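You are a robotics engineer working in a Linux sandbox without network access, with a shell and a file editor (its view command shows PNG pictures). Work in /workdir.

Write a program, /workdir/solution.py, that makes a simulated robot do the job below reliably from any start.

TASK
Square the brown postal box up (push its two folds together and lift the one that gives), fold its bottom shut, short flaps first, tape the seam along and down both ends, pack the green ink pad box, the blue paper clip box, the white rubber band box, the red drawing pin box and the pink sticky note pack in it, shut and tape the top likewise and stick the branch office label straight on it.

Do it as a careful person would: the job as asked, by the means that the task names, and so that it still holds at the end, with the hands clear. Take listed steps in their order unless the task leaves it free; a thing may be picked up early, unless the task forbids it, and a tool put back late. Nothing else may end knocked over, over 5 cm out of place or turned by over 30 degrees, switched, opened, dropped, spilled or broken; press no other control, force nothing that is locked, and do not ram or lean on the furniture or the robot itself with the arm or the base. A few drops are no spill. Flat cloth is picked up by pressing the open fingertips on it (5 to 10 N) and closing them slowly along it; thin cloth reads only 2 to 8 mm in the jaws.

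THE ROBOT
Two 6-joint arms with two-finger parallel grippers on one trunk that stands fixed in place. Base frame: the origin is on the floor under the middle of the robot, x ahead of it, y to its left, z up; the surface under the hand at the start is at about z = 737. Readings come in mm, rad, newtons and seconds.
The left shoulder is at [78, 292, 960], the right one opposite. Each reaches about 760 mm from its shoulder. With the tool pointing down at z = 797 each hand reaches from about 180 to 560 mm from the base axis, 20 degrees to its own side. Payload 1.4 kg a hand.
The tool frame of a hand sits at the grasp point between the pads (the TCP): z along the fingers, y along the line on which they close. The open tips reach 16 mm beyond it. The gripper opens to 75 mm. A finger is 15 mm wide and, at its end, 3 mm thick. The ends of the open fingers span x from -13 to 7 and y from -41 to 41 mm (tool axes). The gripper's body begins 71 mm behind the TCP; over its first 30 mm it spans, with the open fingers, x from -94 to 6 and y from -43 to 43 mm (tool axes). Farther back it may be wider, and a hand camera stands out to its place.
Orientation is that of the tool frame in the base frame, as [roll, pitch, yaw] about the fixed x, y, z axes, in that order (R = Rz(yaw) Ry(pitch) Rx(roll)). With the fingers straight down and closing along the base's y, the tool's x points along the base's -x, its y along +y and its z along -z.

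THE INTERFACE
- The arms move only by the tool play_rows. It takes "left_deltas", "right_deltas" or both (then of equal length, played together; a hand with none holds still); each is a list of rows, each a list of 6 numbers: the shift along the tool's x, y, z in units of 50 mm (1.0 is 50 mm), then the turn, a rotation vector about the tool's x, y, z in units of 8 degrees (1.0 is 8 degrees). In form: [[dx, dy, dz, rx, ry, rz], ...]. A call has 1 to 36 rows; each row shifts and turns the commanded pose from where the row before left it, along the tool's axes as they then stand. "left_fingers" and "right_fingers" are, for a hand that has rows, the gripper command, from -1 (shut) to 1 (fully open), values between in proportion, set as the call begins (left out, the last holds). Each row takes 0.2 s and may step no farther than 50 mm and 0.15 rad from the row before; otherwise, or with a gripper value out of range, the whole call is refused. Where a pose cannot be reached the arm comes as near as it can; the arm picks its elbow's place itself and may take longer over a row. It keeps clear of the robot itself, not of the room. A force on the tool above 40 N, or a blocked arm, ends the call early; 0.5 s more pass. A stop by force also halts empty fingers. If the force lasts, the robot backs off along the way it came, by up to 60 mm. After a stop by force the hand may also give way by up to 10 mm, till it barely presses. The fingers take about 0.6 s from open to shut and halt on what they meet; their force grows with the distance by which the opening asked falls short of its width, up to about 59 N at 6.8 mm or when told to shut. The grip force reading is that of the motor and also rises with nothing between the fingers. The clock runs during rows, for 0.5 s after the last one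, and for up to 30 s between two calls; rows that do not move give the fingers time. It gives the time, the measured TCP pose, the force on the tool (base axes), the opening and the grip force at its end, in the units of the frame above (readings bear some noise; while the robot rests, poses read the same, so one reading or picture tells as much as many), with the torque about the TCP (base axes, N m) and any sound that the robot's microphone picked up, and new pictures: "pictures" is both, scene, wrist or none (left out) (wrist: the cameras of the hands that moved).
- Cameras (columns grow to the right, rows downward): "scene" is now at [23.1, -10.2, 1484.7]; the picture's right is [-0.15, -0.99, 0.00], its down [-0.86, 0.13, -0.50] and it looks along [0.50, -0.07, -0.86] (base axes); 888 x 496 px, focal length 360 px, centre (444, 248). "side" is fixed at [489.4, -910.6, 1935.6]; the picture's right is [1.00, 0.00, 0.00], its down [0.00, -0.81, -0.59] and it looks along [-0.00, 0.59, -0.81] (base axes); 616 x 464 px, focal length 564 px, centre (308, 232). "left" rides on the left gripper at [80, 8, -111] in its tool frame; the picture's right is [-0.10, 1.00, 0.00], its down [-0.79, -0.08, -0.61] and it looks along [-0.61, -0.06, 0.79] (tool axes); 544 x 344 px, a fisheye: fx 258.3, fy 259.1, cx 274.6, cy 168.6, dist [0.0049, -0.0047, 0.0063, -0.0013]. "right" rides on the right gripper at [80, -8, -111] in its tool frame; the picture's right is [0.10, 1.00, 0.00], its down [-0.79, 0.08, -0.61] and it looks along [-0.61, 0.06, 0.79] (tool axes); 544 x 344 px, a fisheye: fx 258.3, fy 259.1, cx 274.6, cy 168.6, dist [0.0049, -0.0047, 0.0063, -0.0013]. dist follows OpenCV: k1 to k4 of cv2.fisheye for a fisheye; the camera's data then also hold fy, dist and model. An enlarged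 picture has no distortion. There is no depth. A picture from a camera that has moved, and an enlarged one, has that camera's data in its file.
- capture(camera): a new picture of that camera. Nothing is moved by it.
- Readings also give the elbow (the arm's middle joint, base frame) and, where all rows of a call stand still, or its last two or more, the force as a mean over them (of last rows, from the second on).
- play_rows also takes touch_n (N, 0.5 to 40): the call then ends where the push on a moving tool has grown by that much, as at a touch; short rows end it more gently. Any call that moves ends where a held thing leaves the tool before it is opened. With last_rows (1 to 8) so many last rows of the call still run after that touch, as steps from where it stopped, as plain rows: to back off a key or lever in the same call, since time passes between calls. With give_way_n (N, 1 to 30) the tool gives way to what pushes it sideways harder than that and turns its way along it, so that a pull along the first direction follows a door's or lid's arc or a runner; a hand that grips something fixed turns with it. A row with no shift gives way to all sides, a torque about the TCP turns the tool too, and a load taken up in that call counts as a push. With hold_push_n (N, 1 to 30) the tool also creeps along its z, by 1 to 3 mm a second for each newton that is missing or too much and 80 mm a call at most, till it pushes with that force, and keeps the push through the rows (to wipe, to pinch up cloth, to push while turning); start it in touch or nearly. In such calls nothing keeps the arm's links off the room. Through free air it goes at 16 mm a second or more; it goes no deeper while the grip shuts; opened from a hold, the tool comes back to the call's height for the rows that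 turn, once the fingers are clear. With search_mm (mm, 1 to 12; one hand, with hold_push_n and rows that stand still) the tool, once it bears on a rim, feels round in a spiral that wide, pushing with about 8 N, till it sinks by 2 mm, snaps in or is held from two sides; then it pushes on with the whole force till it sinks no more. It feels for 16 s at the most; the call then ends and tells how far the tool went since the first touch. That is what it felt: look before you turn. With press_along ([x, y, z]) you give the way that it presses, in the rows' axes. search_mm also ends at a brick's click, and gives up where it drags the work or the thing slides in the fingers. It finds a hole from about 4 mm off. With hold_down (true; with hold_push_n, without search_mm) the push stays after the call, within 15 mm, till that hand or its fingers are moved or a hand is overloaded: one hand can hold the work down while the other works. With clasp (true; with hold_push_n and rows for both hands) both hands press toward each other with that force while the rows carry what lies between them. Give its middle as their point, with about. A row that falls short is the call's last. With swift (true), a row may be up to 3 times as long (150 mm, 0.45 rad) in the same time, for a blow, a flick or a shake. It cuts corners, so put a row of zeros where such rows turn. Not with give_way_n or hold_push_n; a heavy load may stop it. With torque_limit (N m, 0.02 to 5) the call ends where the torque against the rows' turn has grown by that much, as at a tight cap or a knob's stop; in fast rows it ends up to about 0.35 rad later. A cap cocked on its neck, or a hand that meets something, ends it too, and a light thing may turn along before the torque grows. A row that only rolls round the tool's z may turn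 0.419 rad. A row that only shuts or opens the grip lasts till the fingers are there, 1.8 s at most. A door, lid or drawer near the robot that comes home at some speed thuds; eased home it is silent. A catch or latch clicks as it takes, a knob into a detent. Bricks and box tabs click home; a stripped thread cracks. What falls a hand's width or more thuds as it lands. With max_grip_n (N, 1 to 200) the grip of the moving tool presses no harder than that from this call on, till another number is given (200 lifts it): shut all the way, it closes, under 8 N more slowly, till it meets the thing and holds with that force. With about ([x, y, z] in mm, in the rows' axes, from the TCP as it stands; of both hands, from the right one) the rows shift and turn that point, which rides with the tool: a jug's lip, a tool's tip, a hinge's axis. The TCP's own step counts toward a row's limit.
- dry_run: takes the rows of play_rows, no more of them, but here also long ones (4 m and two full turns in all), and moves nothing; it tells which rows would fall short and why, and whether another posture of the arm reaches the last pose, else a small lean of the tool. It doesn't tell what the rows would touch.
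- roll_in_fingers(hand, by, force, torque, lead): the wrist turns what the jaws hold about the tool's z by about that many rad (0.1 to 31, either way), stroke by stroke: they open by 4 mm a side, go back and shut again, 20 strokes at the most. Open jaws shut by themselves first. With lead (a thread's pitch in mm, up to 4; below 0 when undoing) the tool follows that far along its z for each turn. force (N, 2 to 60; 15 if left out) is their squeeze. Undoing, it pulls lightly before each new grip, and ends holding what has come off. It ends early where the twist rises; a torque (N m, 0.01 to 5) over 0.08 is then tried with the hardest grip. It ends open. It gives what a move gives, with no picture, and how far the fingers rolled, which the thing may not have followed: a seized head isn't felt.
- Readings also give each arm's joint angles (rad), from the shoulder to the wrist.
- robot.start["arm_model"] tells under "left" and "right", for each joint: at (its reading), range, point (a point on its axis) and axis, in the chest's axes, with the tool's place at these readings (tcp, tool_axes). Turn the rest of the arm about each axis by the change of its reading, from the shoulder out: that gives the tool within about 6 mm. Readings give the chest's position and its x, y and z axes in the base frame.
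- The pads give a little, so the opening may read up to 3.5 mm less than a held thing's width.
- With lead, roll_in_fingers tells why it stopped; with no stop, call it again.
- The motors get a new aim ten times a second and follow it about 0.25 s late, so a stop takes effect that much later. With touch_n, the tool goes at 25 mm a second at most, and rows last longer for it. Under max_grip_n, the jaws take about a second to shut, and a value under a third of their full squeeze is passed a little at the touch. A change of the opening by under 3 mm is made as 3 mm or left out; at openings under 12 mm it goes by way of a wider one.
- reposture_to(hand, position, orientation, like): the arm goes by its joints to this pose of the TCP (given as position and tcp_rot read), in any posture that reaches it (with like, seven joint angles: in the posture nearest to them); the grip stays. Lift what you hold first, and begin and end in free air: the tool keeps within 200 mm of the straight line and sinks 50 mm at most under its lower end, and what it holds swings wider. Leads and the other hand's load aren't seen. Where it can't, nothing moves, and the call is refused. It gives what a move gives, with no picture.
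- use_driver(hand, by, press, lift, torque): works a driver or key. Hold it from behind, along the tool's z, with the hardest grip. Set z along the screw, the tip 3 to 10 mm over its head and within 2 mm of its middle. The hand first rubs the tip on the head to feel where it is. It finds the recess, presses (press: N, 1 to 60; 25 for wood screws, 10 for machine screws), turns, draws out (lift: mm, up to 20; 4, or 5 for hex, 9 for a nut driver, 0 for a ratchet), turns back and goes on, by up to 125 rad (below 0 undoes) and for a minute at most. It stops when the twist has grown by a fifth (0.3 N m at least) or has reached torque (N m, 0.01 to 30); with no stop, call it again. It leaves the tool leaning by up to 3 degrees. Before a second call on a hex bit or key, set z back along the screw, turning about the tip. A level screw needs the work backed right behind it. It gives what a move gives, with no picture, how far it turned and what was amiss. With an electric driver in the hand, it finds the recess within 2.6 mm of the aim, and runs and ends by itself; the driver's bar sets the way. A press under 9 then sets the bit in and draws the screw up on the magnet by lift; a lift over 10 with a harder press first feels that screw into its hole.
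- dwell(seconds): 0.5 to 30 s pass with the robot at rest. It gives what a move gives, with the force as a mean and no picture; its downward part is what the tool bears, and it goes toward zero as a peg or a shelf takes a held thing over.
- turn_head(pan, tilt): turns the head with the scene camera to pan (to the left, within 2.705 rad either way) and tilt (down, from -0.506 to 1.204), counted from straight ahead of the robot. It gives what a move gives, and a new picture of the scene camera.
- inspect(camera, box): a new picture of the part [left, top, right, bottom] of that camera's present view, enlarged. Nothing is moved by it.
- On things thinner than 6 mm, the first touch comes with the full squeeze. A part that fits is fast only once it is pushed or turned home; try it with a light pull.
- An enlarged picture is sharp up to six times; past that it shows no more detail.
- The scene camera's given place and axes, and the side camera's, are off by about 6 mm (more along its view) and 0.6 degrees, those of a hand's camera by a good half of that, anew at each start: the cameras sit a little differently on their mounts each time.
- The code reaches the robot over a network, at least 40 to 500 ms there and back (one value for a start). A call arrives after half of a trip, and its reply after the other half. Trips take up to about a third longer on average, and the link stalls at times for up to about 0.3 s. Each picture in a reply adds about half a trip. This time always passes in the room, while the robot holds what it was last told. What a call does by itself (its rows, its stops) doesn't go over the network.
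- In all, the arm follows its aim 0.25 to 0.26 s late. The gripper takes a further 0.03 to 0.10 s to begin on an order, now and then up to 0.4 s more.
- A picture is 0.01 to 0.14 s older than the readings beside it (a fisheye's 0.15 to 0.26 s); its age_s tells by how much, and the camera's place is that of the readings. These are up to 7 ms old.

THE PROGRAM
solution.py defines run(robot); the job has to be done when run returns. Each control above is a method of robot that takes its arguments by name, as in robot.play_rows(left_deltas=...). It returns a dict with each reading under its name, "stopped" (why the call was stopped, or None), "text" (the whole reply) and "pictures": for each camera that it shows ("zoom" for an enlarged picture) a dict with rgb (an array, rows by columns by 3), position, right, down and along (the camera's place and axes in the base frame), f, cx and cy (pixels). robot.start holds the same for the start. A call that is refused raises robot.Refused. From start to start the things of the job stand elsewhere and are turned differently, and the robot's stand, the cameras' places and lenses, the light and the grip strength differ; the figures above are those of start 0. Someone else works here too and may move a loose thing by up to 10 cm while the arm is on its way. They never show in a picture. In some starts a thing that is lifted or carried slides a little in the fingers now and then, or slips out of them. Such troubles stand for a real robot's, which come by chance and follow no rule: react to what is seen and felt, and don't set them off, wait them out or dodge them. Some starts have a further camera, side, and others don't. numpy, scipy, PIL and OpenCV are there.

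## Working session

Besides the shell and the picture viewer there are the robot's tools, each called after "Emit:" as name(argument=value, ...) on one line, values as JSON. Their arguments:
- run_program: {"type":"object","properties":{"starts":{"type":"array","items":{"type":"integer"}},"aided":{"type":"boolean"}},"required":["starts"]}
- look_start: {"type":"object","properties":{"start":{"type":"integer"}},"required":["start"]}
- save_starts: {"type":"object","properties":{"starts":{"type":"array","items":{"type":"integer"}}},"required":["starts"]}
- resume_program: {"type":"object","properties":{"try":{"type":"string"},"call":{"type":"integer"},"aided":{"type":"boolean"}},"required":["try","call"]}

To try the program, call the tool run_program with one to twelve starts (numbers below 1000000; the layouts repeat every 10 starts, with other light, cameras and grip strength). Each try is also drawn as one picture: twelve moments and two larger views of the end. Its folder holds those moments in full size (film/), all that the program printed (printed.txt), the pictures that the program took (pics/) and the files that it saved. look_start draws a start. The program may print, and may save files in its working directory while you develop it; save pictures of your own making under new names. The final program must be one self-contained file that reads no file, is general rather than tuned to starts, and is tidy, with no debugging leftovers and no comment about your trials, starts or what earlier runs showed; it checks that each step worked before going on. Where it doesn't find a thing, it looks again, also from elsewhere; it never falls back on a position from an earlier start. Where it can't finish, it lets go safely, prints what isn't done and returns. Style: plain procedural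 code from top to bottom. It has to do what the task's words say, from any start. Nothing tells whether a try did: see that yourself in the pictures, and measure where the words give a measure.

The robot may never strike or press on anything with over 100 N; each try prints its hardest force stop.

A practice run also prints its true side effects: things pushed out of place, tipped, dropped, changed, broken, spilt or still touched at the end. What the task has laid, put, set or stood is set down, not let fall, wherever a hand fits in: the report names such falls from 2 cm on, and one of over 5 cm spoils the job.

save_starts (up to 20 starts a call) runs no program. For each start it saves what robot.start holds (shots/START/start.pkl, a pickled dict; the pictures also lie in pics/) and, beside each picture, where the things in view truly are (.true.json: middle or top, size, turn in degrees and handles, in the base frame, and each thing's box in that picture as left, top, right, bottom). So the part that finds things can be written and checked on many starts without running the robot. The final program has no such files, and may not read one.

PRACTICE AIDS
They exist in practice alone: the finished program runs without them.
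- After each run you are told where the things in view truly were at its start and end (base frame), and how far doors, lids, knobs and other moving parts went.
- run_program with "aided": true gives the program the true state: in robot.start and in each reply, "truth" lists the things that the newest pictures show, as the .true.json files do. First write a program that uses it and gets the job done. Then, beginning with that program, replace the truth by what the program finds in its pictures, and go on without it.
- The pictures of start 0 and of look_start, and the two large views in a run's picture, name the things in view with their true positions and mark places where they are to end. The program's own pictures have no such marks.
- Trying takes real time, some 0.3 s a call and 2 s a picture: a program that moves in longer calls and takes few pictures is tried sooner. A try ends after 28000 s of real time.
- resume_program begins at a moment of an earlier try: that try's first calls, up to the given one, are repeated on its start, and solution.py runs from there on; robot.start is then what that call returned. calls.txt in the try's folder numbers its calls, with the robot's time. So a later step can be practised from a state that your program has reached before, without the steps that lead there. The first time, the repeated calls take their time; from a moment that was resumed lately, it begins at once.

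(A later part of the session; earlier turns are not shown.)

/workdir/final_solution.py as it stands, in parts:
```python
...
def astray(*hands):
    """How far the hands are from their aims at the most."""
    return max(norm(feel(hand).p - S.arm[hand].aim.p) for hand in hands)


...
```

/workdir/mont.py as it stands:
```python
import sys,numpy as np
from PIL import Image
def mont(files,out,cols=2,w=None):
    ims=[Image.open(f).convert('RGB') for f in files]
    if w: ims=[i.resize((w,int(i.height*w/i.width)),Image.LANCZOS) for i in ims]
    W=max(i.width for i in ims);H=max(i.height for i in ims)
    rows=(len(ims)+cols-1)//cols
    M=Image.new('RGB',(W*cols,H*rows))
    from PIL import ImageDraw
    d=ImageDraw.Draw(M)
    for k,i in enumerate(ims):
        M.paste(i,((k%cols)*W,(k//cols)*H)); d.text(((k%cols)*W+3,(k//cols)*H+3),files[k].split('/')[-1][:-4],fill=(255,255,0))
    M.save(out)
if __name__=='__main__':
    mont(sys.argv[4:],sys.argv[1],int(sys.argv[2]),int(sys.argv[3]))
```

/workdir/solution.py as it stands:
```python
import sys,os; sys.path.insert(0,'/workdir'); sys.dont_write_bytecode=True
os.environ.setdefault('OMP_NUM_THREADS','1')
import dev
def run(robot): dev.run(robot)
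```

View /workdir/v/a.png

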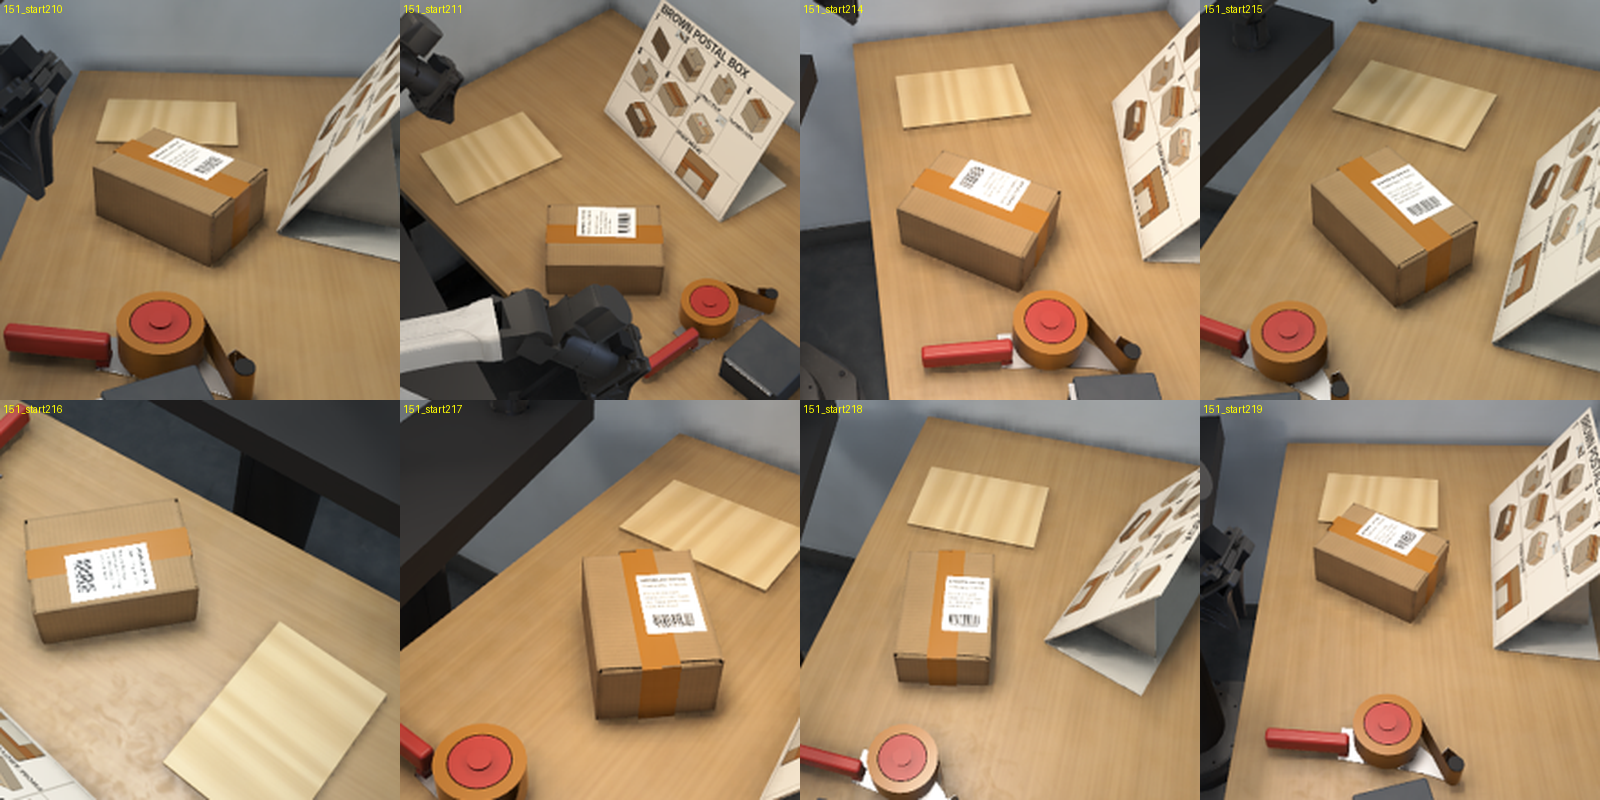

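Emit:
run_program(starts=[219,214], aided=true)

```text
start 219: the program ran to its end; ended at 126 s after 43 calls; force stops 0; side effects: none; picture: runs/152_start219/film.png
truly, at the start (base frame, mm): green ink pad box middle [562.0, 263.0, 761.0], turned -100.0 degrees; brown postal box inside top [446.0, -40.0, 821.0], turned -94.0 degrees; blue paper clip box middle [453.0, 282.0, 763.0], turned -100.0 degrees; white rubber band box middle [614.0, 163.0, 765.0], turned -100.0 degrees; red drawing pin box middle [434.0, 194.0, 764.0], turned -100.0 degrees; pink sticky note pack middle [521.0, 179.0, 766.0], turned -100.0 degrees; branch office label middle [451.0, -566.0, 817.0], turned -80.0 degrees; brown postal box back bottom flap middle [393.0, -187.0, 753.0], turned to 0.0 degrees (shut 90.0, open 0.0); brown postal box right bottom flap middle [394.0, -222.0, 747.0], turned to -0.0 degrees (shut 90.0, open 0.0); brown postal box front bottom flap middle [402.0, -37.0, 744.0], turned to 0.0 degrees (shut 90.0, open 0.0); brown postal box left bottom flap middle [408.0, -3.0, 750.0], turned to 0.0 degrees (shut 90.0, open 0.0); brown postal box back wall middle [476.0, -192.0, 753.0], turned to 178.0 degrees (shut 90.0, open 0.0); brown postal box left wall middle [488.0, -8.0, 750.0], turned to 2.0 degrees (shut 90.0, open 0.0); brown postal box back top flap middle [560.0, -198.0, 753.0], turned to 0.0 degrees (shut 90.0, open 0.0); brown postal box right top flap middle [554.0, -232.0, 747.0], turned to -0.0 degrees (shut 90.0, open 0.0); brown postal box front top flap middle [570.0, -48.0, 744.0], turned to 0.0 degrees (shut 90.0, open 0.0)
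truly, at the end (base frame, mm): brown postal box middle [478.0, -148.0, 744.0], turned -96.0 degrees; green ink pad box middle [562.0, 263.0, 761.0], turned -100.0 degrees; brown postal box inside top [439.0, -144.0, 821.0], turned -96.0 degrees; blue paper clip box middle [453.0, 282.0, 763.0], turned -100.0 degrees; white rubber band box middle [614.0, 163.0, 765.0], turned -100.0 degrees; red drawing pin box middle [434.0, 194.0, 764.0], turned -100.0 degrees; pink sticky note pack middle [521.0, 179.0, 766.0], turned -100.0 degrees; branch office label middle [451.0, -566.0, 817.0], turned -80.0 degrees; brown postal box back bottom flap middle [394.0, -153.0, 897.0], turned to 0.1 degrees (shut 90.0, open 0.0); brown postal box back wall middle [477.0, -161.0, 897.0], turned to 95.3 degrees (shut 90.0, open 0.0); brown postal box left bottom flap middle [410.0, -35.0, 821.0], turned to 0.0 degrees (shut 90.0, open 0.0); brown postal box left wall middle [489.0, -43.0, 821.0], turned to 84.7 degrees (shut 90.0, open 0.0); brown postal box right bottom flap middle [386.0, -257.0, 820.0], turned to -0.0 degrees (shut 90.0, open 0.0); brown postal box back top flap middle [560.0, -170.0, 897.0], turned to 0.1 degrees (shut 90.0, open 0.0); brown postal box right wall middle [466.0, -266.0, 820.0], turned to 84.7 degrees (shut 90.0, open 0.0); brown postal box left top flap middle [569.0, -52.0, 821.0], turned to 0.0 degrees (shut 90.0, open 0.0)
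truly, parts that move: brown postal box back bottom flap turns from 90 (shut) to 0 (open) degrees: 0 at the start, 0 to 0.1 on the way, 0.1 at the end; brown postal box right bottom flap turns from 90 (shut) to 0 (open) degrees: -0 at the start, -0 to -0 on the way, -0 at the end; brown postal box front bottom flap turns from 90 (shut) to 0 (open) degrees: 0 at the start, 0 to 0.1 on the way, 0.1 at the end; brown postal box left bottom flap turns from 90 (shut) to 0 (open) degrees: 0 at the start, 0 to 0 on the way, 0 at the end; brown postal box back wall turns from 90 (shut) to 0 (open) degrees: 178 at the start, 45 to 178 on the way, 95.3 at the end; brown postal box left wall turns from 90 (shut) to 0 (open) degrees: 2 at the start, 2 to 135 on the way, 84.7 at the end; brown postal box back top flap turns from 90 (shut) to 0 (open) degrees: 0 at the start, 0 to 0.1 on the way, 0.1 at the end; brown postal box right top flap turns from 90 (shut) to 0 (open) degrees: -0 at the start, -0 to -0 on the way, -0 at the end

start 214: the program ran to its end; ended at 136 s after 44 calls; force stops 0; side effects: none; picture: runs/152_start214/film.png
truly, at the start (base frame, mm): green ink pad box middle [468.0, 528.0, 750.0], turned -76.0 degrees; brown postal box inside top [504.0, 235.0, 809.0], turned -80.0 degrees; blue paper clip box middle [361.0, 502.0, 752.0], turned -76.0 degrees; white rubber band box middle [555.0, 457.0, 754.0], turned -76.0 degrees; red drawing pin box middle [378.0, 414.0, 753.0], turned -76.0 degrees; pink sticky note pack middle [463.0, 435.0, 755.0], turned -76.0 degrees; branch office label middle [691.0, -254.0, 806.0], turned -83.0 degrees; brown postal box back bottom flap middle [485.0, 80.0, 742.0], turned to 0.0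 degrees (shut 90.0, open 0.0); brown postal box right bottom flap middle [495.0, 46.0, 735.0], turned to -0.0 degrees (shut 90.0, open 0.0); brown postal box front bottom flap middle [461.0, 228.0, 733.0], turned to 0.0 degrees (shut 90.0, open 0.0); goods board middle [457.0, 480.0, 735.0], turned -76.0 degrees; brown postal box back wall middle [568.0, 94.0, 742.0], turned to 178.0 degrees (shut 90.0, open 0.0); brown postal box right wall middle [574.0, 59.0, 735.0], turned to 2.0 degrees (shut 90.0, open 0.0); brown postal box left bottom flap middle [459.0, 263.0, 739.0], turned to 0.0 degrees (shut 90.0, open 0.0); red tape gun middle [603.0, -110.0, 760.0], turned 15.0 degrees; brown postal box left wall middle [537.0, 277.0, 739.0], turned to 2.0 degrees (shut 90.0, open 0.0)
truly, at the end (base frame, mm): brown postal box middle [562.0, 128.0, 733.0], turned -79.0 degrees; green ink pad box middle [468.0, 528.0, 750.0], turned -76.0 degrees; brown postal box inside top [523.0, 120.0, 809.0], turned -79.0 degrees; blue paper clip box middle [361.0, 502.0, 752.0], turned -76.0 degrees; white rubber band box middle [555.0, 457.0, 754.0], turned -76.0 degrees; red drawing pin box middle [378.0, 414.0, 753.0], turned -76.0 degrees; pink sticky note pack middle [463.0, 435.0, 755.0], turned -76.0 degrees; branch office label middle [691.0, -254.0, 806.0], turned -83.0 degrees; brown postal box back bottom flap middle [482.0, 102.0, 886.0], turned to 0.0 degrees (shut 90.0, open 0.0); brown postal box back wall middle [564.0, 117.0, 886.0], turned to 94.1 degrees (shut 90.0, open 0.0); brown postal box right bottom flap middle [506.0, -2.0, 809.0], turned to -0.0 degrees (shut 90.0, open 0.0); brown postal box left bottom flap middle [464.0, 218.0, 809.0], turned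 to 0.0 degrees (shut 90.0, open 0.0); brown postal box right wall middle [584.0, 13.0, 809.0], turned to 85.9 degrees (shut 90.0, open 0.0); brown postal box left wall middle [542.0, 233.0, 809.0], turned to 85.9 degrees (shut 90.0, open 0.0); brown postal box back top flap middle [647.0, 133.0, 886.0], turned to 0.0 degrees (shut 90.0, open 0.0); brown postal box front bottom flap middle [480.0, 112.0, 733.0], turned to 0.3 degrees (shut 90.0, open 0.0)
truly, parts that move: brown postal box back bottom flap turns from 90 (shut) to 0 (open) degrees: 0 at the start, 0 to 0 on the way, 0 at the end; brown postal box right bottom flap turns from 90 (shut) to 0 (open) degrees: -0 at the start, -0 to -0 on the way, -0 at the end; brown postal box front bottom flap turns from 90 (shut) to 0 (open) degrees: 0 at the start, 0 to 0.3 on the way, 0.3 at the end; brown postal box back wall turns from 90 (shut) to 0 (open) degrees: 178 at the start, 45 to 178 on the way, 94.1 at the end; brown postal box right wall turns from 90 (shut) to 0 (open) degrees: 2 at the start, 2 to 135 on the way, 85.9 at the end; brown postal box left bottom flap turns from 90 (shut) to 0 (open) degrees: 0 at the start, 0 to 0 on the way, 0 at the end; brown postal box left wall turns from 90 (shut) to 0 (open) degrees: 2 at the start, 2 to 135 on the way, 85.9 at the end; brown postal box back top flap turns from 90 (shut) to 0 (open) degrees: 0 at the start, 0 to 0 on the way, 0 at the end
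```

```bash
cd /workdir && for d in runs/152_*; do echo $d; cut -c1-150 $d/out.txt; done
```

```text
runs/152_start214
== 0 survey call 0 t 0.0
   box [540 243   9   2   0   0   0   0] moved [27 -4  9] q 0.24  14    true [ 2.7 -1.8  1.9] yaw+0.4 w=2
== 1 square_up call 14 t 51.4
   ease 4
   box [541 240   9   2   0   0   0   0] moved [ 1 -3  0] q 0.24  16    true [2.4 1.3 1.9] yaw+0.3 w=2
   ease 4
   box [541 242   9   2   0   0   0   0] moved [0 1 0] q 0.18  18    true [ 2.1 -0.1  1.9] yaw+0.3 w=2
   rise [0.4 0.1]
   offset span 368.6 [0.9 1.1 3.3] [-2.5  6.1  2. ] [-1.4  4.9 -1.5]
   height 123.1 span 152.4 [ 1.4 37.5 35.3] [-3.3  8.4 -5.3]
35 up8 [ -2.6 -16.7  10.8] yaw+0.2 TILT5 w=104 | l[ -8 -26  -5]F[0 0 4] r[-20  24   6]F[ 0  1 -7] 
37 up9 [  3.8 -70.6   8.3] yaw+1.0 TILT4 w=99 | l[-11   8  -9]F[ 2 -5 -2] r[-8  8  6]F[  0   2 -12] 
39 alone [ 4.1 24.2  1.6] yaw+1.0 w=96 | r[-8  8  6]F[  0   2 -12] 
41 over [  3.1 -13.4   1.8] yaw+1.1 w=135 | r[ -6 -17   1]F[  4   5 -20] 
   box [560 127  11  86   0   0   0   0] moved [  5 -25   1] q 0.22  44    true [2.  0.9 1.4] yaw+0.3 w=85
== end call 43 t 135.6
runs/152_start219
== 0 survey call 0 t 0.0
   box [488 -44  -4   2   0   0   0   0] moved [-14 -22  -4] q 0.22  14    true [-2.9  1.2  5.8] yaw+0.2 w=2
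== 1 square_up call 14 t 46.5
   ease 4
   box [489 -43  -4   2   0   0   0   0] moved [1 1 0] q 0.17  16    true [-3.5  0.2  5.8] yaw+0.3 w=2
   box [488 -45  -4   2   0   0   0   0] moved [-1 -2  0] q 0.15  18    true [-2.5  2.2  5.8] yaw+0.5 w=2
   rise [0.4 0.6]
   offset span 367.0 [ 0.  -0.4  0.2] [-1.1  7.7  1.5] [-1.6  4.7 -1.2]
   height 92.4 span 150.4 [-1.5  7.8  4.6] [ 0.9 12.8 -4.2]
34 up8 [-2.3 10.6 13.9] yaw-1.6 TILT4 w=87 | l[-3 -1 -7]F[-1 -4  3] r[1 9 4]F[ 0  2 -5] 
36 up9 [ -0.1 -64.   13. ] yaw-1.2 TILT4 w=97 | l[ 0 15 -8]F[-1 -5  0] r[2 7 7]F[  0   1 -13] 
38 alone [-0.3 31.8  6. ] yaw-1.1 w=93 | r[0 8 7]F[  0   1 -13] 
40 over [ -4.8 -13.1   5.6] yaw-2.1 w=135 | r[ -5 -16   2]F[  2   5 -21] 
   box [ 483 -150   -7   85    0    0    0    0] moved [  0 -17  -3] q 0.22  43    true [-4.7  1.9  5.4] yaw+0.6 w=84
== end call 42 t 125.7
```

```bash
cd /workdir && awk 'NR>=14 && NR<=135 {printf "%s:%.1f%s ", $1, $2-p, ($4=="play_rows"?"":substr($4,1,3)); } {p=$2}' runs/151_start219/calls.txt; echo; ls runs/151_start219/pics | head -60 | tr '\n' ' '; cat peek.py; cat zt.py
```

```text
14:5.2 15:33.3 16:0.2ins 17:4.9 18:0.2ins 19:3.1 20:1.0 21:1.0 22:1.0 23:1.8 24:1.2 25:1.0 26:1.0 27:1.0 28:2.4 29:1.0 30:1.0 31:1.1 32:1.3 33:3.9 34:2.7 35:2.2 36:6.2 37:2.6 38:4.1 39:0.2ins 40:5.3 41:0.2ins 42:3.2 43:1.1 44:1.0 45:1.0 46:1.8 47:2.2 48:1.0 49:1.0 50:1.0 51:2.4 52:1.1 53:1.0 54:1.4 55:2.6 56:2.0 57:2.8 58:2.0 59:4.0 60:0.2ins 61:6.6 62:0.2ins 63:3.1 64:1.0 65:1.0 66:1.0 67:1.9 68:2.2 69:2.4 70:1.0 71:1.0 72:1.0 73:1.4 74:2.6 75:2.0 76:2.8 77:2.0 78:4.0 79:0.2ins 80:5.2 81:0.2ins 82:2.7 83:1.0 84:1.0 85:1.0 86:1.8 87:2.2 88:2.5 89:1.0 90:1.0 91:1.1 92:1.5 93:2.6 94:2.0 95:2.8 96:2.0 97:3.1 98:0.2ins 99:4.9 100:0.2ins 101:2.9 102:1.0 103:1.0 104:1.0 105:1.8 106:2.2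 107:1.0 108:1.0 109:1.0 110:2.2 111:1.0 112:1.1 113:1.0 114:1.4 115:2.6 116:2.0 117:2.8 118:2.0 119:3.7 120:0.2ins 121:5.0 122:0.2ins 123:2.7 124:1.0 125:1.1 126:1.0 127:1.8 128:2.4 129:1.0 130:1.0 131:1.0 132:2.3 133:0.9 134:1.1 135:0.9 
000_left.json 000_left.png 000_right.json 000_right.png 000_scene.json 000_scene.png 000_side.json 000_side.png 001_left.json 001_left.png 001_right.json 001_right.png 002_left.json 002_left.png 002_right.json 002_right.png 004_left.json 004_left.png 004_right.json 004_right.png 005_left.json 005_left.png 005_right.json 005_right.png 007_left.json 007_left.png 007_right.json 007_right.png 008_left.json 008_left.png 008_right.json 008_right.png 010_zoom.json 010_zoom.png 011_zoom.json 011_zoom.png 012_left.json 012_left.png 012_right.json 012_right.png 013_left.json 013_left.png 013_right.json 013_right.png 015_left.json 015_left.png 015_right.json 015_right.png 016_left.json 016_left.png 016_right.json 016_right.png 018_left.json 018_left.png 018_right.json 018_right.png 019_left.json 019_left.png 019_right.json 019_right.png import numpy as np
from PIL import Image
HAND='left'
def run(robot):
    s=robot.start;print({k:s[k] for k in s if k.endswith(('position','_force')) and 'grip' not in k and 'chest' not in k})
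    p=np.array(s[HAND+'_position'])
    for c in ('scene','side','right','left'):
        try: v=robot.capture(camera=c)['pictures'][c]
        except robot.Refused: continue
        if c in('scene','side'):
            d=p-v['position'];z=d@v['along'];u=v['cx']+v['f']*(d@v['right'])/z;w=v['cy']+v['f']*(d@v['down'])/z;r=200*v['f']/z;h,W=v['rgb'].shape[:2]
            v=robot.inspect(camera=c,box=[int(max(0,u-r)),int(max(0,w-r*.75)),int(min(W,u+r)),int(min(h,w+r*.75))])['pictures']['zoom']
        Image.fromarray(v['rgb']).save(f'peek_{c}.png')
"""zt.py run x y z half first step n : scene zooms laid on a level plane round a point"""
import sys,glob,json,cv2,numpy as np
from PIL import Image
run=sys.argv[1];x,y,z,h,a,s,n=map(int,sys.argv[2:9]);ims=[]
for f in sorted(glob.glob(f'runs/{run}/pics/*_zoom.png'))[a::s][:n]:
    j=json.load(open(f[:-3]+'json'));g=np.linspace(h,-h,260);P=np.dstack([x+g[:,None]+0*g,y+g+0*g[:,None],z+0*g+0*g[:,None]])-j['position']
    d=P@j['along'];u=np.dstack([j['cx']+j['f']*(P@j['right'])/d,j['cy']+j['f']*(P@j['down'])/d]).astype(np.float32)
    im=cv2.remap(np.array(Image.open(f))[...,:3],u,None,1);cv2.putText(im,f.split('/')[-1][:3],(3,14),0,.5,(255,255,0));cv2.drawMarker(im,(130,130),(0,255,255));ims.append(im)
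ims+=[ims[0]*0]*(-len(ims)%6);Image.fromarray(np.vstack([np.hstack(ims[i:i+6]) for i in range(0,len(ims),6)])).save('v/a.png')
```

```bash
cd /workdir && sed -i "s/^HAND='left'/HAND='right'/; s/r=200\*/r=260*/" peek.py && cat >> peek.py <<'EOF'
    print([(t['name'][17:],np.round(t['centre']),t.get('now')) for t in robot.capture(camera='scene').get('truth',[]) if 'wall' in t['name']])
EOF
cp peek.py solution.py
```

```text
(no output)
```

Emit:
resume_program(try="151_start219", call=35, aided=true)

```text
start 219: the program ran to its end; ended at 114 s after 7 calls; force stops 0; side effects: post carton right is still touched; post carton left is still touched; picture: runs/153_start219/film.png
truly, at the start (base frame, mm): green ink pad box middle [562.0, 263.0, 761.0], turned -100.0 degrees; brown postal box inside top [446.0, -40.0, 821.0], turned -94.0 degrees; blue paper clip box middle [453.0, 282.0, 763.0], turned -100.0 degrees; white rubber band box middle [614.0, 163.0, 765.0], turned -100.0 degrees; red drawing pin box middle [434.0, 194.0, 764.0], turned -100.0 degrees; pink sticky note pack middle [521.0, 179.0, 766.0], turned -100.0 degrees; branch office label middle [451.0, -566.0, 817.0], turned -80.0 degrees; brown postal box back bottom flap middle [393.0, -187.0, 753.0], turned to 0.0 degrees (shut 90.0, open 0.0); brown postal box right bottom flap middle [394.0, -222.0, 747.0], turned to -0.0 degrees (shut 90.0, open 0.0); brown postal box front bottom flap middle [402.0, -37.0, 744.0], turned to 0.0 degrees (shut 90.0, open 0.0); brown postal box left bottom flap middle [408.0, -3.0, 750.0], turned to 0.0 degrees (shut 90.0, open 0.0); brown postal box back wall middle [476.0, -192.0, 753.0], turned to 178.0 degrees (shut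 90.0, open 0.0); brown postal box left wall middle [488.0, -8.0, 750.0], turned to 2.0 degrees (shut 90.0, open 0.0); brown postal box back top flap middle [560.0, -198.0, 753.0], turned to 0.0 degrees (shut 90.0, open 0.0); brown postal box right top flap middle [554.0, -232.0, 747.0], turned to -0.0 degrees (shut 90.0, open 0.0); brown postal box front top flap middle [570.0, -48.0, 744.0], turned to 0.0 degrees (shut 90.0, open 0.0)
truly, at the end (base frame, mm): brown postal box middle [482.0, -120.0, 755.0], turned -95.0 degrees; green ink pad box middle [562.0, 263.0, 761.0], turned -100.0 degrees; brown postal box inside top [442.0, -124.0, 831.0], turned -95.0 degrees; blue paper clip box middle [453.0, 282.0, 763.0], turned -100.0 degrees; white rubber band box middle [614.0, 163.0, 765.0], turned -100.0 degrees; red drawing pin box middle [434.0, 194.0, 764.0], turned -100.0 degrees; pink sticky note pack middle [521.0, 179.0, 766.0], turned -100.0 degrees; branch office label middle [451.0, -566.0, 817.0], turned -80.0 degrees; brown postal box right wall middle [473.0, -225.0, 821.0], turned to 99.8 degrees (shut 90.0, open 0.0); brown postal box left wall middle [493.0, -4.0, 842.0], turned to 99.8 degrees (shut 90.0, open 0.0); brown postal box right bottom flap middle [393.0, -218.0, 821.0], turned to -0.0 degrees (shut 90.0, open 0.0); brown postal box left bottom flap middle [413.0, 3.0, 842.0], turned to 0.0 degrees (shut 90.0, open 0.0); brown postal box right top flap middle [552.0, -233.0, 821.0], turned to -0.0 degrees (shut 90.0, open 0.0); brown postal box left top flap middle [573.0, -11.0, 842.0], turned to 0.0 degrees (shut 90.0, open 0.0); brown postal box front bottom flap middle [399.0, -112.0, 755.0], turned to 0.2 degrees (shut 90.0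, open 0.0); brown postal box back wall middle [484.0, -109.0, 908.0], turned to 80.2 degrees (shut 90.0, open 0.0)
truly, parts that move: brown postal box back bottom flap turns from 90 (shut) to 0 (open) degrees: 0 at the start, 0 to 0 on the way, 0 at the end; brown postal box right bottom flap turns from 90 (shut) to 0 (open) degrees: -0 at the start, -0 to -0 on the way, -0 at the end; brown postal box front bottom flap turns from 90 (shut) to 0 (open) degrees: 0 at the start, 0 to 0.2 on the way, 0.2 at the end; brown postal box left bottom flap turns from 90 (shut) to 0 (open) degrees: 0 at the start, 0 to 0 on the way, 0 at the end; brown postal box back wall turns from 90 (shut) to 0 (open) degrees: 178 at the start, 80.2 to 178 on the way, 80.2 at the end; brown postal box left wall turns from 90 (shut) to 0 (open) degrees: 2 at the start, 2 to 99.8 on the way, 99.8 at the end; brown postal box back top flap turns from 90 (shut) to 0 (open) degrees: 0 at the start, 0 to 0 on the way, 0 at the end; brown postal box right top flap turns from 90 (shut) to 0 (open) degrees: -0 at the start, -0 to -0 on the way, -0 at the end
{'left_position': [467.0, -3.0, 772.1], 'left_force': [-2.7, 3.2, 1.1], 'right_position': [452.1, -233.5, 868.5], 'right_force': [-0.8, -1.6, 0.7]}
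[('right wall', array([ 473., -225.,  821.]), 99.8), ('left wall', array([493.,  -4., 842.]), 99.8), ('back wall', array([ 484., -109.,  908.]), 80.2)]
```

Emit:
resume_program(try="151_start219", call=75, aided=true)

```text
start 219: the program ran to its end; ended at 194 s after 7 calls; force stops 0; side effects: post carton right is still touched; post carton left is still touched; picture: runs/154_start219/film.png
truly, at the start (base frame, mm): green ink pad box middle [562.0, 263.0, 761.0], turned -100.0 degrees; brown postal box inside top [446.0, -40.0, 821.0], turned -94.0 degrees; blue paper clip box middle [453.0, 282.0, 763.0], turned -100.0 degrees; white rubber band box middle [614.0, 163.0, 765.0], turned -100.0 degrees; red drawing pin box middle [434.0, 194.0, 764.0], turned -100.0 degrees; pink sticky note pack middle [521.0, 179.0, 766.0], turned -100.0 degrees; branch office label middle [451.0, -566.0, 817.0], turned -80.0 degrees; brown postal box back bottom flap middle [393.0, -187.0, 753.0], turned to 0.0 degrees (shut 90.0, open 0.0); brown postal box right bottom flap middle [394.0, -222.0, 747.0], turned to -0.0 degrees (shut 90.0, open 0.0); brown postal box front bottom flap middle [402.0, -37.0, 744.0], turned to 0.0 degrees (shut 90.0, open 0.0); brown postal box left bottom flap middle [408.0, -3.0, 750.0], turned to 0.0 degrees (shut 90.0, open 0.0); brown postal box back wall middle [476.0, -192.0, 753.0], turned to 178.0 degrees (shut 90.0, open 0.0); brown postal box left wall middle [488.0, -8.0, 750.0], turned to 2.0 degrees (shut 90.0, open 0.0); brown postal box back top flap middle [560.0, -198.0, 753.0], turned to 0.0 degrees (shut 90.0, open 0.0); brown postal box right top flap middle [554.0, -232.0, 747.0], turned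 to -0.0 degrees (shut 90.0, open 0.0); brown postal box front top flap middle [570.0, -48.0, 744.0], turned to 0.0 degrees (shut 90.0, open 0.0)
truly, at the end (base frame, mm): brown postal box middle [474.0, -66.0, 755.0], turned -94.0 degrees; green ink pad box middle [562.0, 263.0, 761.0], turned -100.0 degrees; blue paper clip box middle [453.0, 282.0, 763.0], turned -100.0 degrees; white rubber band box middle [614.0, 163.0, 765.0], turned -100.0 degrees; red drawing pin box middle [434.0, 194.0, 764.0], turned -100.0 degrees; pink sticky note pack middle [521.0, 179.0, 766.0], turned -100.0 degrees; branch office label middle [451.0, -566.0, 817.0], turned -80.0 degrees; brown postal box right wall middle [467.0, -184.0, 824.0], turned to 88.6 degrees (shut 90.0, open 0.0); brown postal box left wall middle [485.0, 38.0, 839.0], turned to 88.6 degrees (shut 90.0, open 0.0); brown postal box right bottom flap middle [388.0, -178.0, 826.0], turned to -0.0 degrees (shut 90.0, open 0.0); brown postal box left bottom flap middle [405.0, 44.0, 842.0], turned to 0.0 degrees (shut 90.0, open 0.0); brown postal box right top flap middle [547.0, -190.0, 821.0], turned to -0.0 degrees (shut 90.0, open 0.0); brown postal box left top flap middle [565.0, 32.0, 837.0], turned to 0.0 degrees (shut 90.0, open 0.0); brown postal box back wall middle [478.0, -80.0, 908.0], turned to 91.4 degrees (shut 90.0, open 0.0); brown postal box front bottom flap middle [391.0, -59.0, 758.0], turned to 0.2 degrees (shut 90.0, open 0.0); brown postal box back bottom flap middle [395.0, -74.0, 911.0], turned to 0.0 degrees (shut 90.0, open 0.0)
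truly, parts that move: brown postal box back bottom flap turns from 90 (shut) to 0 (open) degrees: 0 at the start, 0 to 0 on the way, 0 at the end; brown postal box right bottom flap turns from 90 (shut) to 0 (open) degrees: -0 at the start, -0 to -0 on the way, -0 at the end; brown postal box front bottom flap turns from 90 (shut) to 0 (open) degrees: 0 at the start, 0 to 0.2 on the way, 0.2 at the end; brown postal box left bottom flap turns from 90 (shut) to 0 (open) degrees: 0 at the start, 0 to 0 on the way, 0 at the end; brown postal box back wall turns from 90 (shut) to 0 (open) degrees: 178 at the start, 80.2 to 178 on the way, 91.4 at the end; brown postal box left wall turns from 90 (shut) to 0 (open) degrees: 2 at the start, 2 to 99.8 on the way, 88.6 at the end; brown postal box back top flap turns from 90 (shut) to 0 (open) degrees: 0 at the start, 0 to 0 on the way, 0 at the end; brown postal box right top flap turns from 90 (shut) to 0 (open) degrees: -0 at the start, -0 to -0 on the way, -0 at the end
{'left_position': [465.0, 52.4, 770.7], 'left_force': [2.5, 0.2, -1.1], 'right_position': [447.9, -200.1, 885.6], 'right_force': [1.3, -2.5, -0.4]}
[('right wall', array([ 467., -184.,  824.]), 88.6), ('left wall', array([485.,  38., 839.]), 88.6), ('back wall', array([478., -80., 908.]), 91.4)]
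```

```bash
cd /workdir && python3 mont.py v/a.png 3 500 runs/153*/peek_{scene,side,right}.png runs/154*/peek_{scene,side,right}.png
```

```text
(no output)
```

View /workdir/v/a.png

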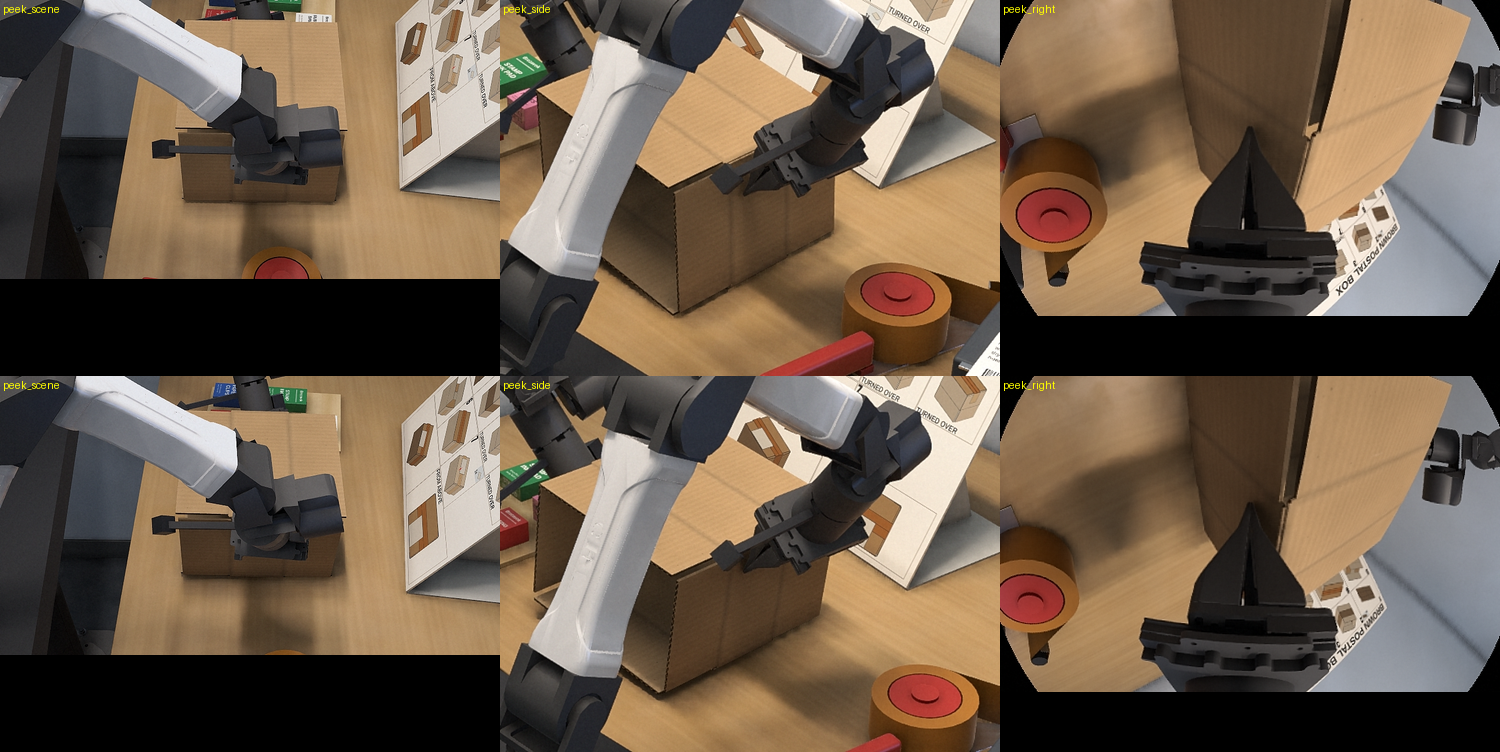

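```bash
cd /workdir && ./ed <<'EOF'
sub('60','''astray("left") > 42:
''','''astray("left") > 42:
            S.over_crease += 1.5
''')
sub('60','np.clip(S.over_crease, -4, 3)','np.clip(S.over_crease, -4, 6)')
EOF
cat src/62_carry.py; awk '{printf "%s:%.0f%s ", $1, $2, ($4=="play_rows"?"":substr($4,1,1)); }' runs/151_start210/calls.txt | cut -c1200-2700
```

```text
# ---------------------------------------------------------------- turning and tipping the box between both hands

def middle(box):
    """The height of the walls' middle over the table."""
    return 78.5 if box.lying else 47.3 if box.lower_flaps else 121.5


def limp(box):
    """Whether the box is still a mere tube, which shears."""
    return not box.lower_flaps and box.angles[2] < 20


def slack(box):
    """The leeway that the box's angles have after it has been handled."""
    return 12 * WALLS * limp(box)


def moved(box, place, tip=0, **changes):
    """The box as it will be at another place, tipped away from the robot by 0, 90 or 180 degrees."""
    box = SimpleNamespace(**{**vars(box), "place": place, **changes})
    if tip and not box.lying:
        box.lower_flaps, box.angles = 90, 90 * WALLS
    box.lying ^= tip == 90
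    return box


def within_table(points):
    """How far points lie within what is known of the table."""
    return min(cv2.pointPolygonTest(S.table_top, (float(x), float(y)), True) for x, y, _ in points)


LATTICE = np.mgrid[-1:1:5j, -1:1:7j, -1:1:5j].reshape(3, -1).T


def box_room(box, poses):
    """The room that the box has at these poses of its middle, the last of them on the table."""
    low, high = extent(box)
    body = (low + high) / 2 + LATTICE * (high - low) / 2 - middle(box) * Z
    swept = np.array([centre + body @ R.T for centre, R in poses])
    return min(room_round(swept, ("box",), 5).min(), within_table(swept[-1, [0, 4, 30, 34, -35, -31, -5, -1]]) + 45)


def sweep(box, place, tip):
    """The box's poses on its way to a place, and the room that it has on this way."""
    end, poses = moved(box, place, tip), []
    for share in np.linspace(0, 1, 7):
        x, y, _, yaw = box.place + (place - box.place) * share
        height = middle(box) * cos(tip * share) + middle(end) * sin(tip * share)
        poses.append((vec(x, y, S.table + height), turn(Z, yaw) @ turn(Y, tip * share)))
    return poses, box_room(box, poses[1:]) + max(5, 8 - box_room(box, poses[:1]))


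def plan_pinch(poses, point, side, heading, dip, hand):
    """A hand pinches a flap that points along -x in the first of these poses, and takes it through the others."""
    tool = pointing(side * heading, 0, -90 * side)
    held = [Aim(centre + R @ point, R @ turn(Y, max(dip - 15 * i, 0)) @ tool, gap=0) for i, (centre, R) in enumerate(poses)]
    free = [[opened(shifted(held[end], -back * poses[end][1][:, 0]), 44) for back in (62, 0)] for end in (0, -1)]
    lifted = [shifted(aim, 8 * Z) for aim in held[1:]]
    return rate({hand: free[0] + held[:1] + lifted + [pushing(held[-1], -1.5 * Z)] + free[1][::-1]}, ("box",), hand)


def plan_raising(box, place):
    """One hand pinches the upper flap of the lying box and stands it on its far end."""
    poses, room = sweep(box, place, 90)
    flap = vec(-88, -150 * cos(box.angles[0]), 150 * sin(box.angles[0]) - 73)
    styles = by_preference((25, 40, 10, 52), (0, 10, 20), (0, 40), HANDS[::-1]) if room > -4 else []
    plan = easiest(plan_pinch(poses, flap - SIDE[hand] * along * Y, SIDE[hand], heading, dip, hand) for heading, dip, along, hand in styles)
    return plan._replace(ease=min(plan.ease, room))


def plan_leading(box, place):
    """One hand leads the standing box by one of its upright flaps."""
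    poses, room = sweep(box, place, 0)

    def plans(angle, outward, hinge, along):
        turned = [(centre, R @ turn(Z, outward) @ turn(Y, 90)) for centre, R in poses]
        for heading, side, hand in itertools.product((35, 55, 15), (1, -1), HANDS):
            yield plan_pinch(turned, vec(-88, -side * along, hinge - 42 * sin(angle)), side, heading, 0, hand)
    flaps = zip(box.angles[1:], (180, 0, -90, 90), (77, 77, 112, 112), (25, 25, 0, 0))
    plan = easiest((plan for flap in flaps if flap[0] < 19 and room > -4 for plan in plans(*flap)), enough=5)
    return plan._replace(ease=min(plan.ease, room))


def wall_tools(hand, grips, swinging):
    """The ways in which a hand can set its shut fingertips on a wall.

    They grip the card only if they stand nearly square to it, and let it swing only if they touch it with a corner.
    """
    inward, rolls = SIDE[hand] * Y, range(-30, 151, 15)
    slants = range(25, 76, 10) if not grips else (17,) if swinging else (8, 17)
    spins = vec(-35, -15, 15, 35, 145, 165, 195, 215) if grips and swinging else np.arange(0, 360, 30)
    tools = np.array([axes(cos(slant) * inward + sin(slant) * (cos(roll) * X - sin(roll) * Z), inward) for slant in slants for roll in rolls])
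    tools = (tools[:, None] @ turn(Z, spins[:, None])).reshape(-1, 3, 3)
    balls, radii = (HAND_BALLS[:, :3] - TIP) @ tools.transpose(0, 2, 1), HAND_BALLS[:, 3]
    return tools[((balls @ inward + radii < 0) | (balls @ Z - radii > 85) & (not swinging)).all(1)]


def corner_tools(hand, spin):
    """The ways in which a hand can set its open fingers astride the corner of the upright box that lies spin off its y axis."""
    inward, leans = SIDE[hand] * Y, (-0.05, 0.15, 0.35, 0.6, 0.9, 1.3, 1.8)
    pointings = [unit(a * (inward + X) + b * (inward - X) - Z) for a in leans for b in leans]
    tools = np.array([axes(z, np.cross(across, z)) for z in pointings for across in (X, -X)])
    balls = np.vstack([HAND_BALLS] + [(FINGER_BALLS[3:] + vec(0, 22, 0, 0)) * vec(1, side, 1, 1) for side in (1, -1)])
    centres = ((balls[:, :3] - TIP) @ tools.transpose(0, 2, 1) - 118 * inward + 75 * Z) @ turn(Z, spin).T
    return tools[(distance(Solid(NIL, np.eye(3), vec(78.5, 113.5, 160)), centres) - balls[:, 3]).min(1) > -6]


# Of two hands on opposite walls, one has to grip; the other merely pushes.
SLIDING_TOOLS, SWINGING_TOOLS = [[{hand: wall_tools(hand, hand == gripping, swinging) for hand in HANDS} for gripping in HANDS]
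                                 for swinging in (False, True)]
CORNER_TOOLS = {spin: {hand: corner_tools(hand, spin) for hand in HANDS} for spin in (-33, 33)}


def plan_clasp(stations, room, tools, spin, width, force=7, opening=0):
    """Both hands squeeze the box between them, along its y axis turned by spin, and take the point midway through the stations."""
    stations = np.array(stations[:1] * 2 + stations + stations[-1:] * 2)
    turns, free = turn(Z, stations[:, 3:] + spin), np.pad(np.zeros(len(stations) - 4), 2, "linear_ramp", end_values=2)[:, None]
    plan = Plan(min(room, 12), {})
    for hand in sorted(HANDS, key=lambda hand: len(tools[hand])):
        inwards, R, best = turns @ (SIDE[hand] * Y), turns @ tools[hand][:, None], Plan(-np.inf, {})
        points = stations[:, :3] - inwards * (width / 2 + 1.5) - (free > 1) * (16 * inwards + (14 + opening) * R[..., 2])
        corners = vec(0, 0, 15) + vec(8, 3, 0) * np.tanh(8 * SIDE[hand] * tools[hand][:, 1])
        margins = joints_at(hand, points - dot(R, corners[:, None, None]), R)[1].min(1)
        for i in np.argsort(-margins)[:40]:
            if min(margins[i], plan.ease) <= max(best.ease, -8):
                break
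            aims = [Aim(*pose, corners[i], opening) for pose in zip(points[i], R[i], force * inwards * (free == 0))]
            best = easiest((best, rate({hand: aims}, ("box",))), np.inf)
        plan = Plan(min(plan.ease, best.ease), {**plan.paths, **best.paths})
        if plan.ease < -8:
            break
    return plan


def plan_dragging(box, place):
    """Shut fingertips press the lying box flat and draw it along."""
    def plan(heading, dip, hand, near):
        touch, press = [Aim(vec(-near, 85 - 150 * cos(angle), 7 + 150 * sin(angle)), pointing(SIDE[hand] * heading, dip), NIL, TIP, 0)
                        for angle in (box.angles[0], 1)]
        here, there = [[aim_on(end, aim) for aim in (over(touch, 40), touch, pushing(press, -5 * Z))] for end in (box.place, place)]
        pulling = pushing(there[2], there[2].force + 2 * unit(there[2].p - here[2].p))
        return rate({hand: here + [pulling] + there[1::-1]}, ("box", "table"))
    plan = easiest(itertools.starmap(plan, by_preference((20, -20, 60), (80, 75), HANDS, (0, 35, 100 * (box.angles[0] < 6)))))
    return plan._replace(ease=min(plan.ease, sweep(box, place, 0)[1]))


def plan_clasping(box, place):
    """The box goes between two walls once its bottom is folded, and better by two corners once that is taped."""
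    poses, room = sweep(box, place, 0)
    stations = [np.r_[centre + (28 if box.lower_flaps else 12) * Z, azimuth(R[:, 0])] for centre, R in poses]
    taped = box.lower_flaps or box.angles[1] == 90
    by_corners = easiest(plan_clasp(stations, room, tools, spin, 230, opening=44) for spin, tools in CORNER_TOOLS.items() if taped)
    if by_corners.ease >= min(room, 2):
        return by_corners
    stations[-1][3] += np.clip(place[3] - box.place[3], -2, 2)  # it lags as it is turned
    ways = ((0, 227, 10 if box.lower_flaps else 8), (-90, 157, 7), (90, 157, 7))
    by_walls = easiest(plan_clasp(stations, room, tools, *way) for way in ways for tools in SLIDING_TOOLS)
    if box.lower_flaps:  # the fingertips may slip on the walls of a heavy box
        by_walls = by_walls._replace(ease=min(by_walls.ease, 0))
    return easiest((by_corners, by_walls))


def plan_sliding(box, place):
    """A limp box can only be led by a flap; one with an open top is best led so, too."""
    if box.lying:
        return plan_dragging(box, place)
    if limp(box):
        return plan_leading(box, place)
    if box.lower_flaps:
        return easiest((way(box, place) for way in (plan_leading, plan_clasping)), enough=2)
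    return easiest((way(box, place) for way in (plan_clasping, plan_leading)), enough=-3)


def plan_overturning(box, place):
    """Lifted off its middle by shut fingertips, the box swings past its side. It is then rolled over its bottom edge."""
    arc = [vec(-105, 0, 190)] + [vec(143 * sin(angle) - 78.5, 0, 143 * cos(angle)) for angle in (-8, 8, 22, 36, 50, 63)]
    stations = [np.r_[spot_on(box.place, vec(-50, 0, middle(box) - 22)), box.place[3]]] + [np.r_[spot_on(place, point), place[3]] for point in arc]
    room = sweep(box, place, 0)[1]
    return easiest(plan_clasp(stations, room, tools, 0, 227, 9) for tools in SWINGING_TOOLS)


MOVES = {0: plan_sliding, 90: plan_raising, 180: plan_overturning}


def best_place(near, sway, *eases, tries=500):
    """A place about as far as sway from near, at which the least of these measures of ease is high enough, or highest."""
    random, leaders, eases = S.random, [Plan(-np.inf, {}, near)] * 4, list(eases)
    for attempt in range(tries):
        refining = attempt > tries / 5 and attempt % 2
        centre = leaders[random.integers(4)].choice if refining else near
        place, least = centre + sway * random.normal(size=4) * random.choice((0.1, 0.3) if refining else (1, 1.8)) * min(1, attempt / 40), np.inf
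        rival = next((i for i, leader in enumerate(leaders) if (abs(leader.choice - place) <= sway).all()), -1)
        for ease in eases:
            least = min(least, ease(place))
            if least <= leaders[rival].ease:
                break
        else:
            leaders[rival] = Plan(least, {}, place)
            leaders.sort(key=lambda leader: -leader.ease)
        if leaders[0].ease >= 10 - 5 * attempt / tries:
            break
    return leaders[0]


def place_for(yaw, uses, tip=0):
    """A place about where the box lay flat, at which the plans in uses are easy; if tip is given, it is tipped there."""
    eases = [lambda place, use=use: use(moved(S.box, place, tip)).ease for use in (plan_standing, *uses)]
    eases += [lambda place: MOVES[tip](S.box, place).ease] * bool(tip)
    if S.box.lying and not tip:  # it can only be drawn along as it lies
        return feasible(best_place(S.box.place, vec(35, 25, 0, 0), *eases, tries=200))
    return feasible(best_place(np.r_[S.home[:3], yaw], vec(45, 55, 0, 15), *eases))


def plan_standing(box):
    return Plan(box_room(box, [(box.place[:3] + middle(box) * Z, turn(Z, box.place[3]))]), {})


def next_stage(goal):
    """The goal, or a place on the way to it, to which the box can be slid in one move."""
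    def first_leg(place):
        return plan_sliding(S.box, place).ease

    def second_leg(place):
        return plan_sliding(moved(S.box, place), goal).ease

    def headway(place):
        return (norm((goal - here) * (1, 1, 0, 2)) - norm((goal - place) * (1, 1, 0, 2))) / 4 - 8

    here, sway = S.box.place, vec(30, 30, 0, 10 * (not S.box.lying))
    places = [here + (goal - here) * share for share in (1, 0.55, 0.35)]
    stage = easiest((Plan(first_leg(place), {}, place) for place in places), enough=4)
    if stage.ease < 2:
        stage = easiest((stage, best_place(places[1], sway, first_leg, second_leg, tries=60)))
    if stage.ease < -2:
        stage = easiest((stage, best_place(places[2], sway, headway, first_leg, tries=120)))
    return feasible(stage).choice


def bring_box(yaw, *uses, enough=5):
    """Slide the box, in stages if need be, to a place where the plans in uses are easy; yaw is about how it has to stand."""
    goal, overshoot, nudges = None, 0, 0
    for _ in range(7):
        ease = min(use(S.box).ease for use in uses)
        if ease < enough:
            goal = goal or place_for(yaw, uses)
        if ease >= enough or ease >= max(min(goal.ease - 3, 3) - 2 * nudges, -3):
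            feasible(Plan(ease, {}))  # DEV
            return
        stage = next_stage(goal.choice - overshoot)
        nudge = norm(stage - S.box.place) < 25
        carry(stage)
        overshoot, nudges = np.clip(S.box.place - stage, -8, 8) * nudge, nudges + nudge
    raise Failed("the box did not get to where it can be worked on")


def carry(place, tip=0):
    """Take the box to a place, tipping it on the way, and see how it has come to stand."""
    paths = approach(lambda: MOVES[tip](S.box, place), slack(S.box))
    start, S.stances = S.box.place, [moved(S.box, place, angle) for angle in range(0, tip + 1, 90)]
    S.solids["box"] += map(box_solid, S.stances)
    if len(paths) == 2:
        carry_clasped(paths)
    elif tip or not S.box.lying:
        carry_pinched(paths)
    else:
        move(part(paths, 1), mm=9)
        S.stances[0].angles = np.minimum(S.box.angles, 7)
    note_box(**vars(S.stances.pop()))
    look_at_box(slack(S.box))
    if not tip and norm(S.box.place - place) > max(15, 0.7 * norm(start - place)):
        raise Failed("the box did not come along")


def carry_clasped(paths):
    width = norm(paths["left"][1].p - paths["right"][1].p) - 2
    for first, end, rest in ((1, 3, 1), (3, 4, 4), (4, 7, 0), (7, -2, 2)):
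        move(part(paths, first, end), mm=9, deg=4, rest=rest)
        print("   span %.1f" % (span() - width), end="")  # DEV
        if not -16 < span() - width < 16 + paths["left"][0].gap / 3:
            break
    trace("carried")  # DEV
    holds = {hand: S.arm[hand].aim for hand in HANDS}
    move({hand: [shifted(aim, NIL), shifted(aim, -16 * unit(aim.force) - (14 + aim.gap) * aim.R[:, 2])] for hand, aim in holds.items()}, mm=12)


def carry_pinched(paths):
    hand, = paths
    move(part(paths, 1, 2), mm=15)
    fingers(hand, 0, rows=5, max_grip_n=25)
    gripped = 1 < gap(hand) < 9
    if gripped:
        move(part(paths, 3, -2), mm=14, deg=5)
    trace("raised")  # DEV
    fingers(hand, 44)
    move({hand: [paths[hand][-1 if gripped else 0]]})
 165:501 166:502 167:503 168:505 169:509 170:509i 171:517 172:522 173:522i 174:528 175:528i 176:533 177:535 178:537 179:538 180:541 181:546 182:547i 183:553 184:553i 185:557 186:559 187:561 188:563 189:565 190:566 191:571 192:571i 193:581 194:581i 195:585 196:589 197:592 198:596 199:598 200:603 201:603i 202:609 203:610 204:613 205:613i 206:624 207:624i 208:628 209:634 210:638 211:641 212:643 213:649 214:649i 215:654 216:656 217:659 218:659i 219:667 220:667i 221:671 222:676 223:679 224:683 225:685 226:693 227:694 228:694i 229:706 230:706i 231:710 232:713 233:718 234:720 235:722 236:726 237:726i 238:734 239:734i 240:737 241:741 242:743 243:745 244:747 245:751 246:751i 247:756 248:757i 249:761 250:763 251:764 252:767 253:769 254:774 255:777 256:779 257:781 258:782 259:786 260:789 261:789i 262:793 263:794i 264:798 265:800 266:801 267:802 268:803 269:806 270:808 271:812 272:815 273:816 274:819 275:820 276:823 277:827 278:827i 279:832 280:832i 281:835 282:838 283:838 284:840 285:842 286:844 287:849 288:852 289:853 290:854 291:855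 292:858 293:859 294:862 295:865 296:866i 297:870 298:870i 299:873 300:875 301:876 302:877 303:878 304:881 305:883 306:887 307:891 308:892 309:894 310:895 311:899 312:902 313:902i 314:907 315:907i 316:912 317:914 318:915 319:916 320:919 321:921 322:924 323:928 324:929 325:930 326:931 327:933 328:934 329:937 330:941 331:941i 332:946 333:946i 334:950 335:953 336:955 337:958 338:959 339:962 340:962i 341:969 342:969i 343:972 344:975 345:978 346:980 347:981 348:9
```

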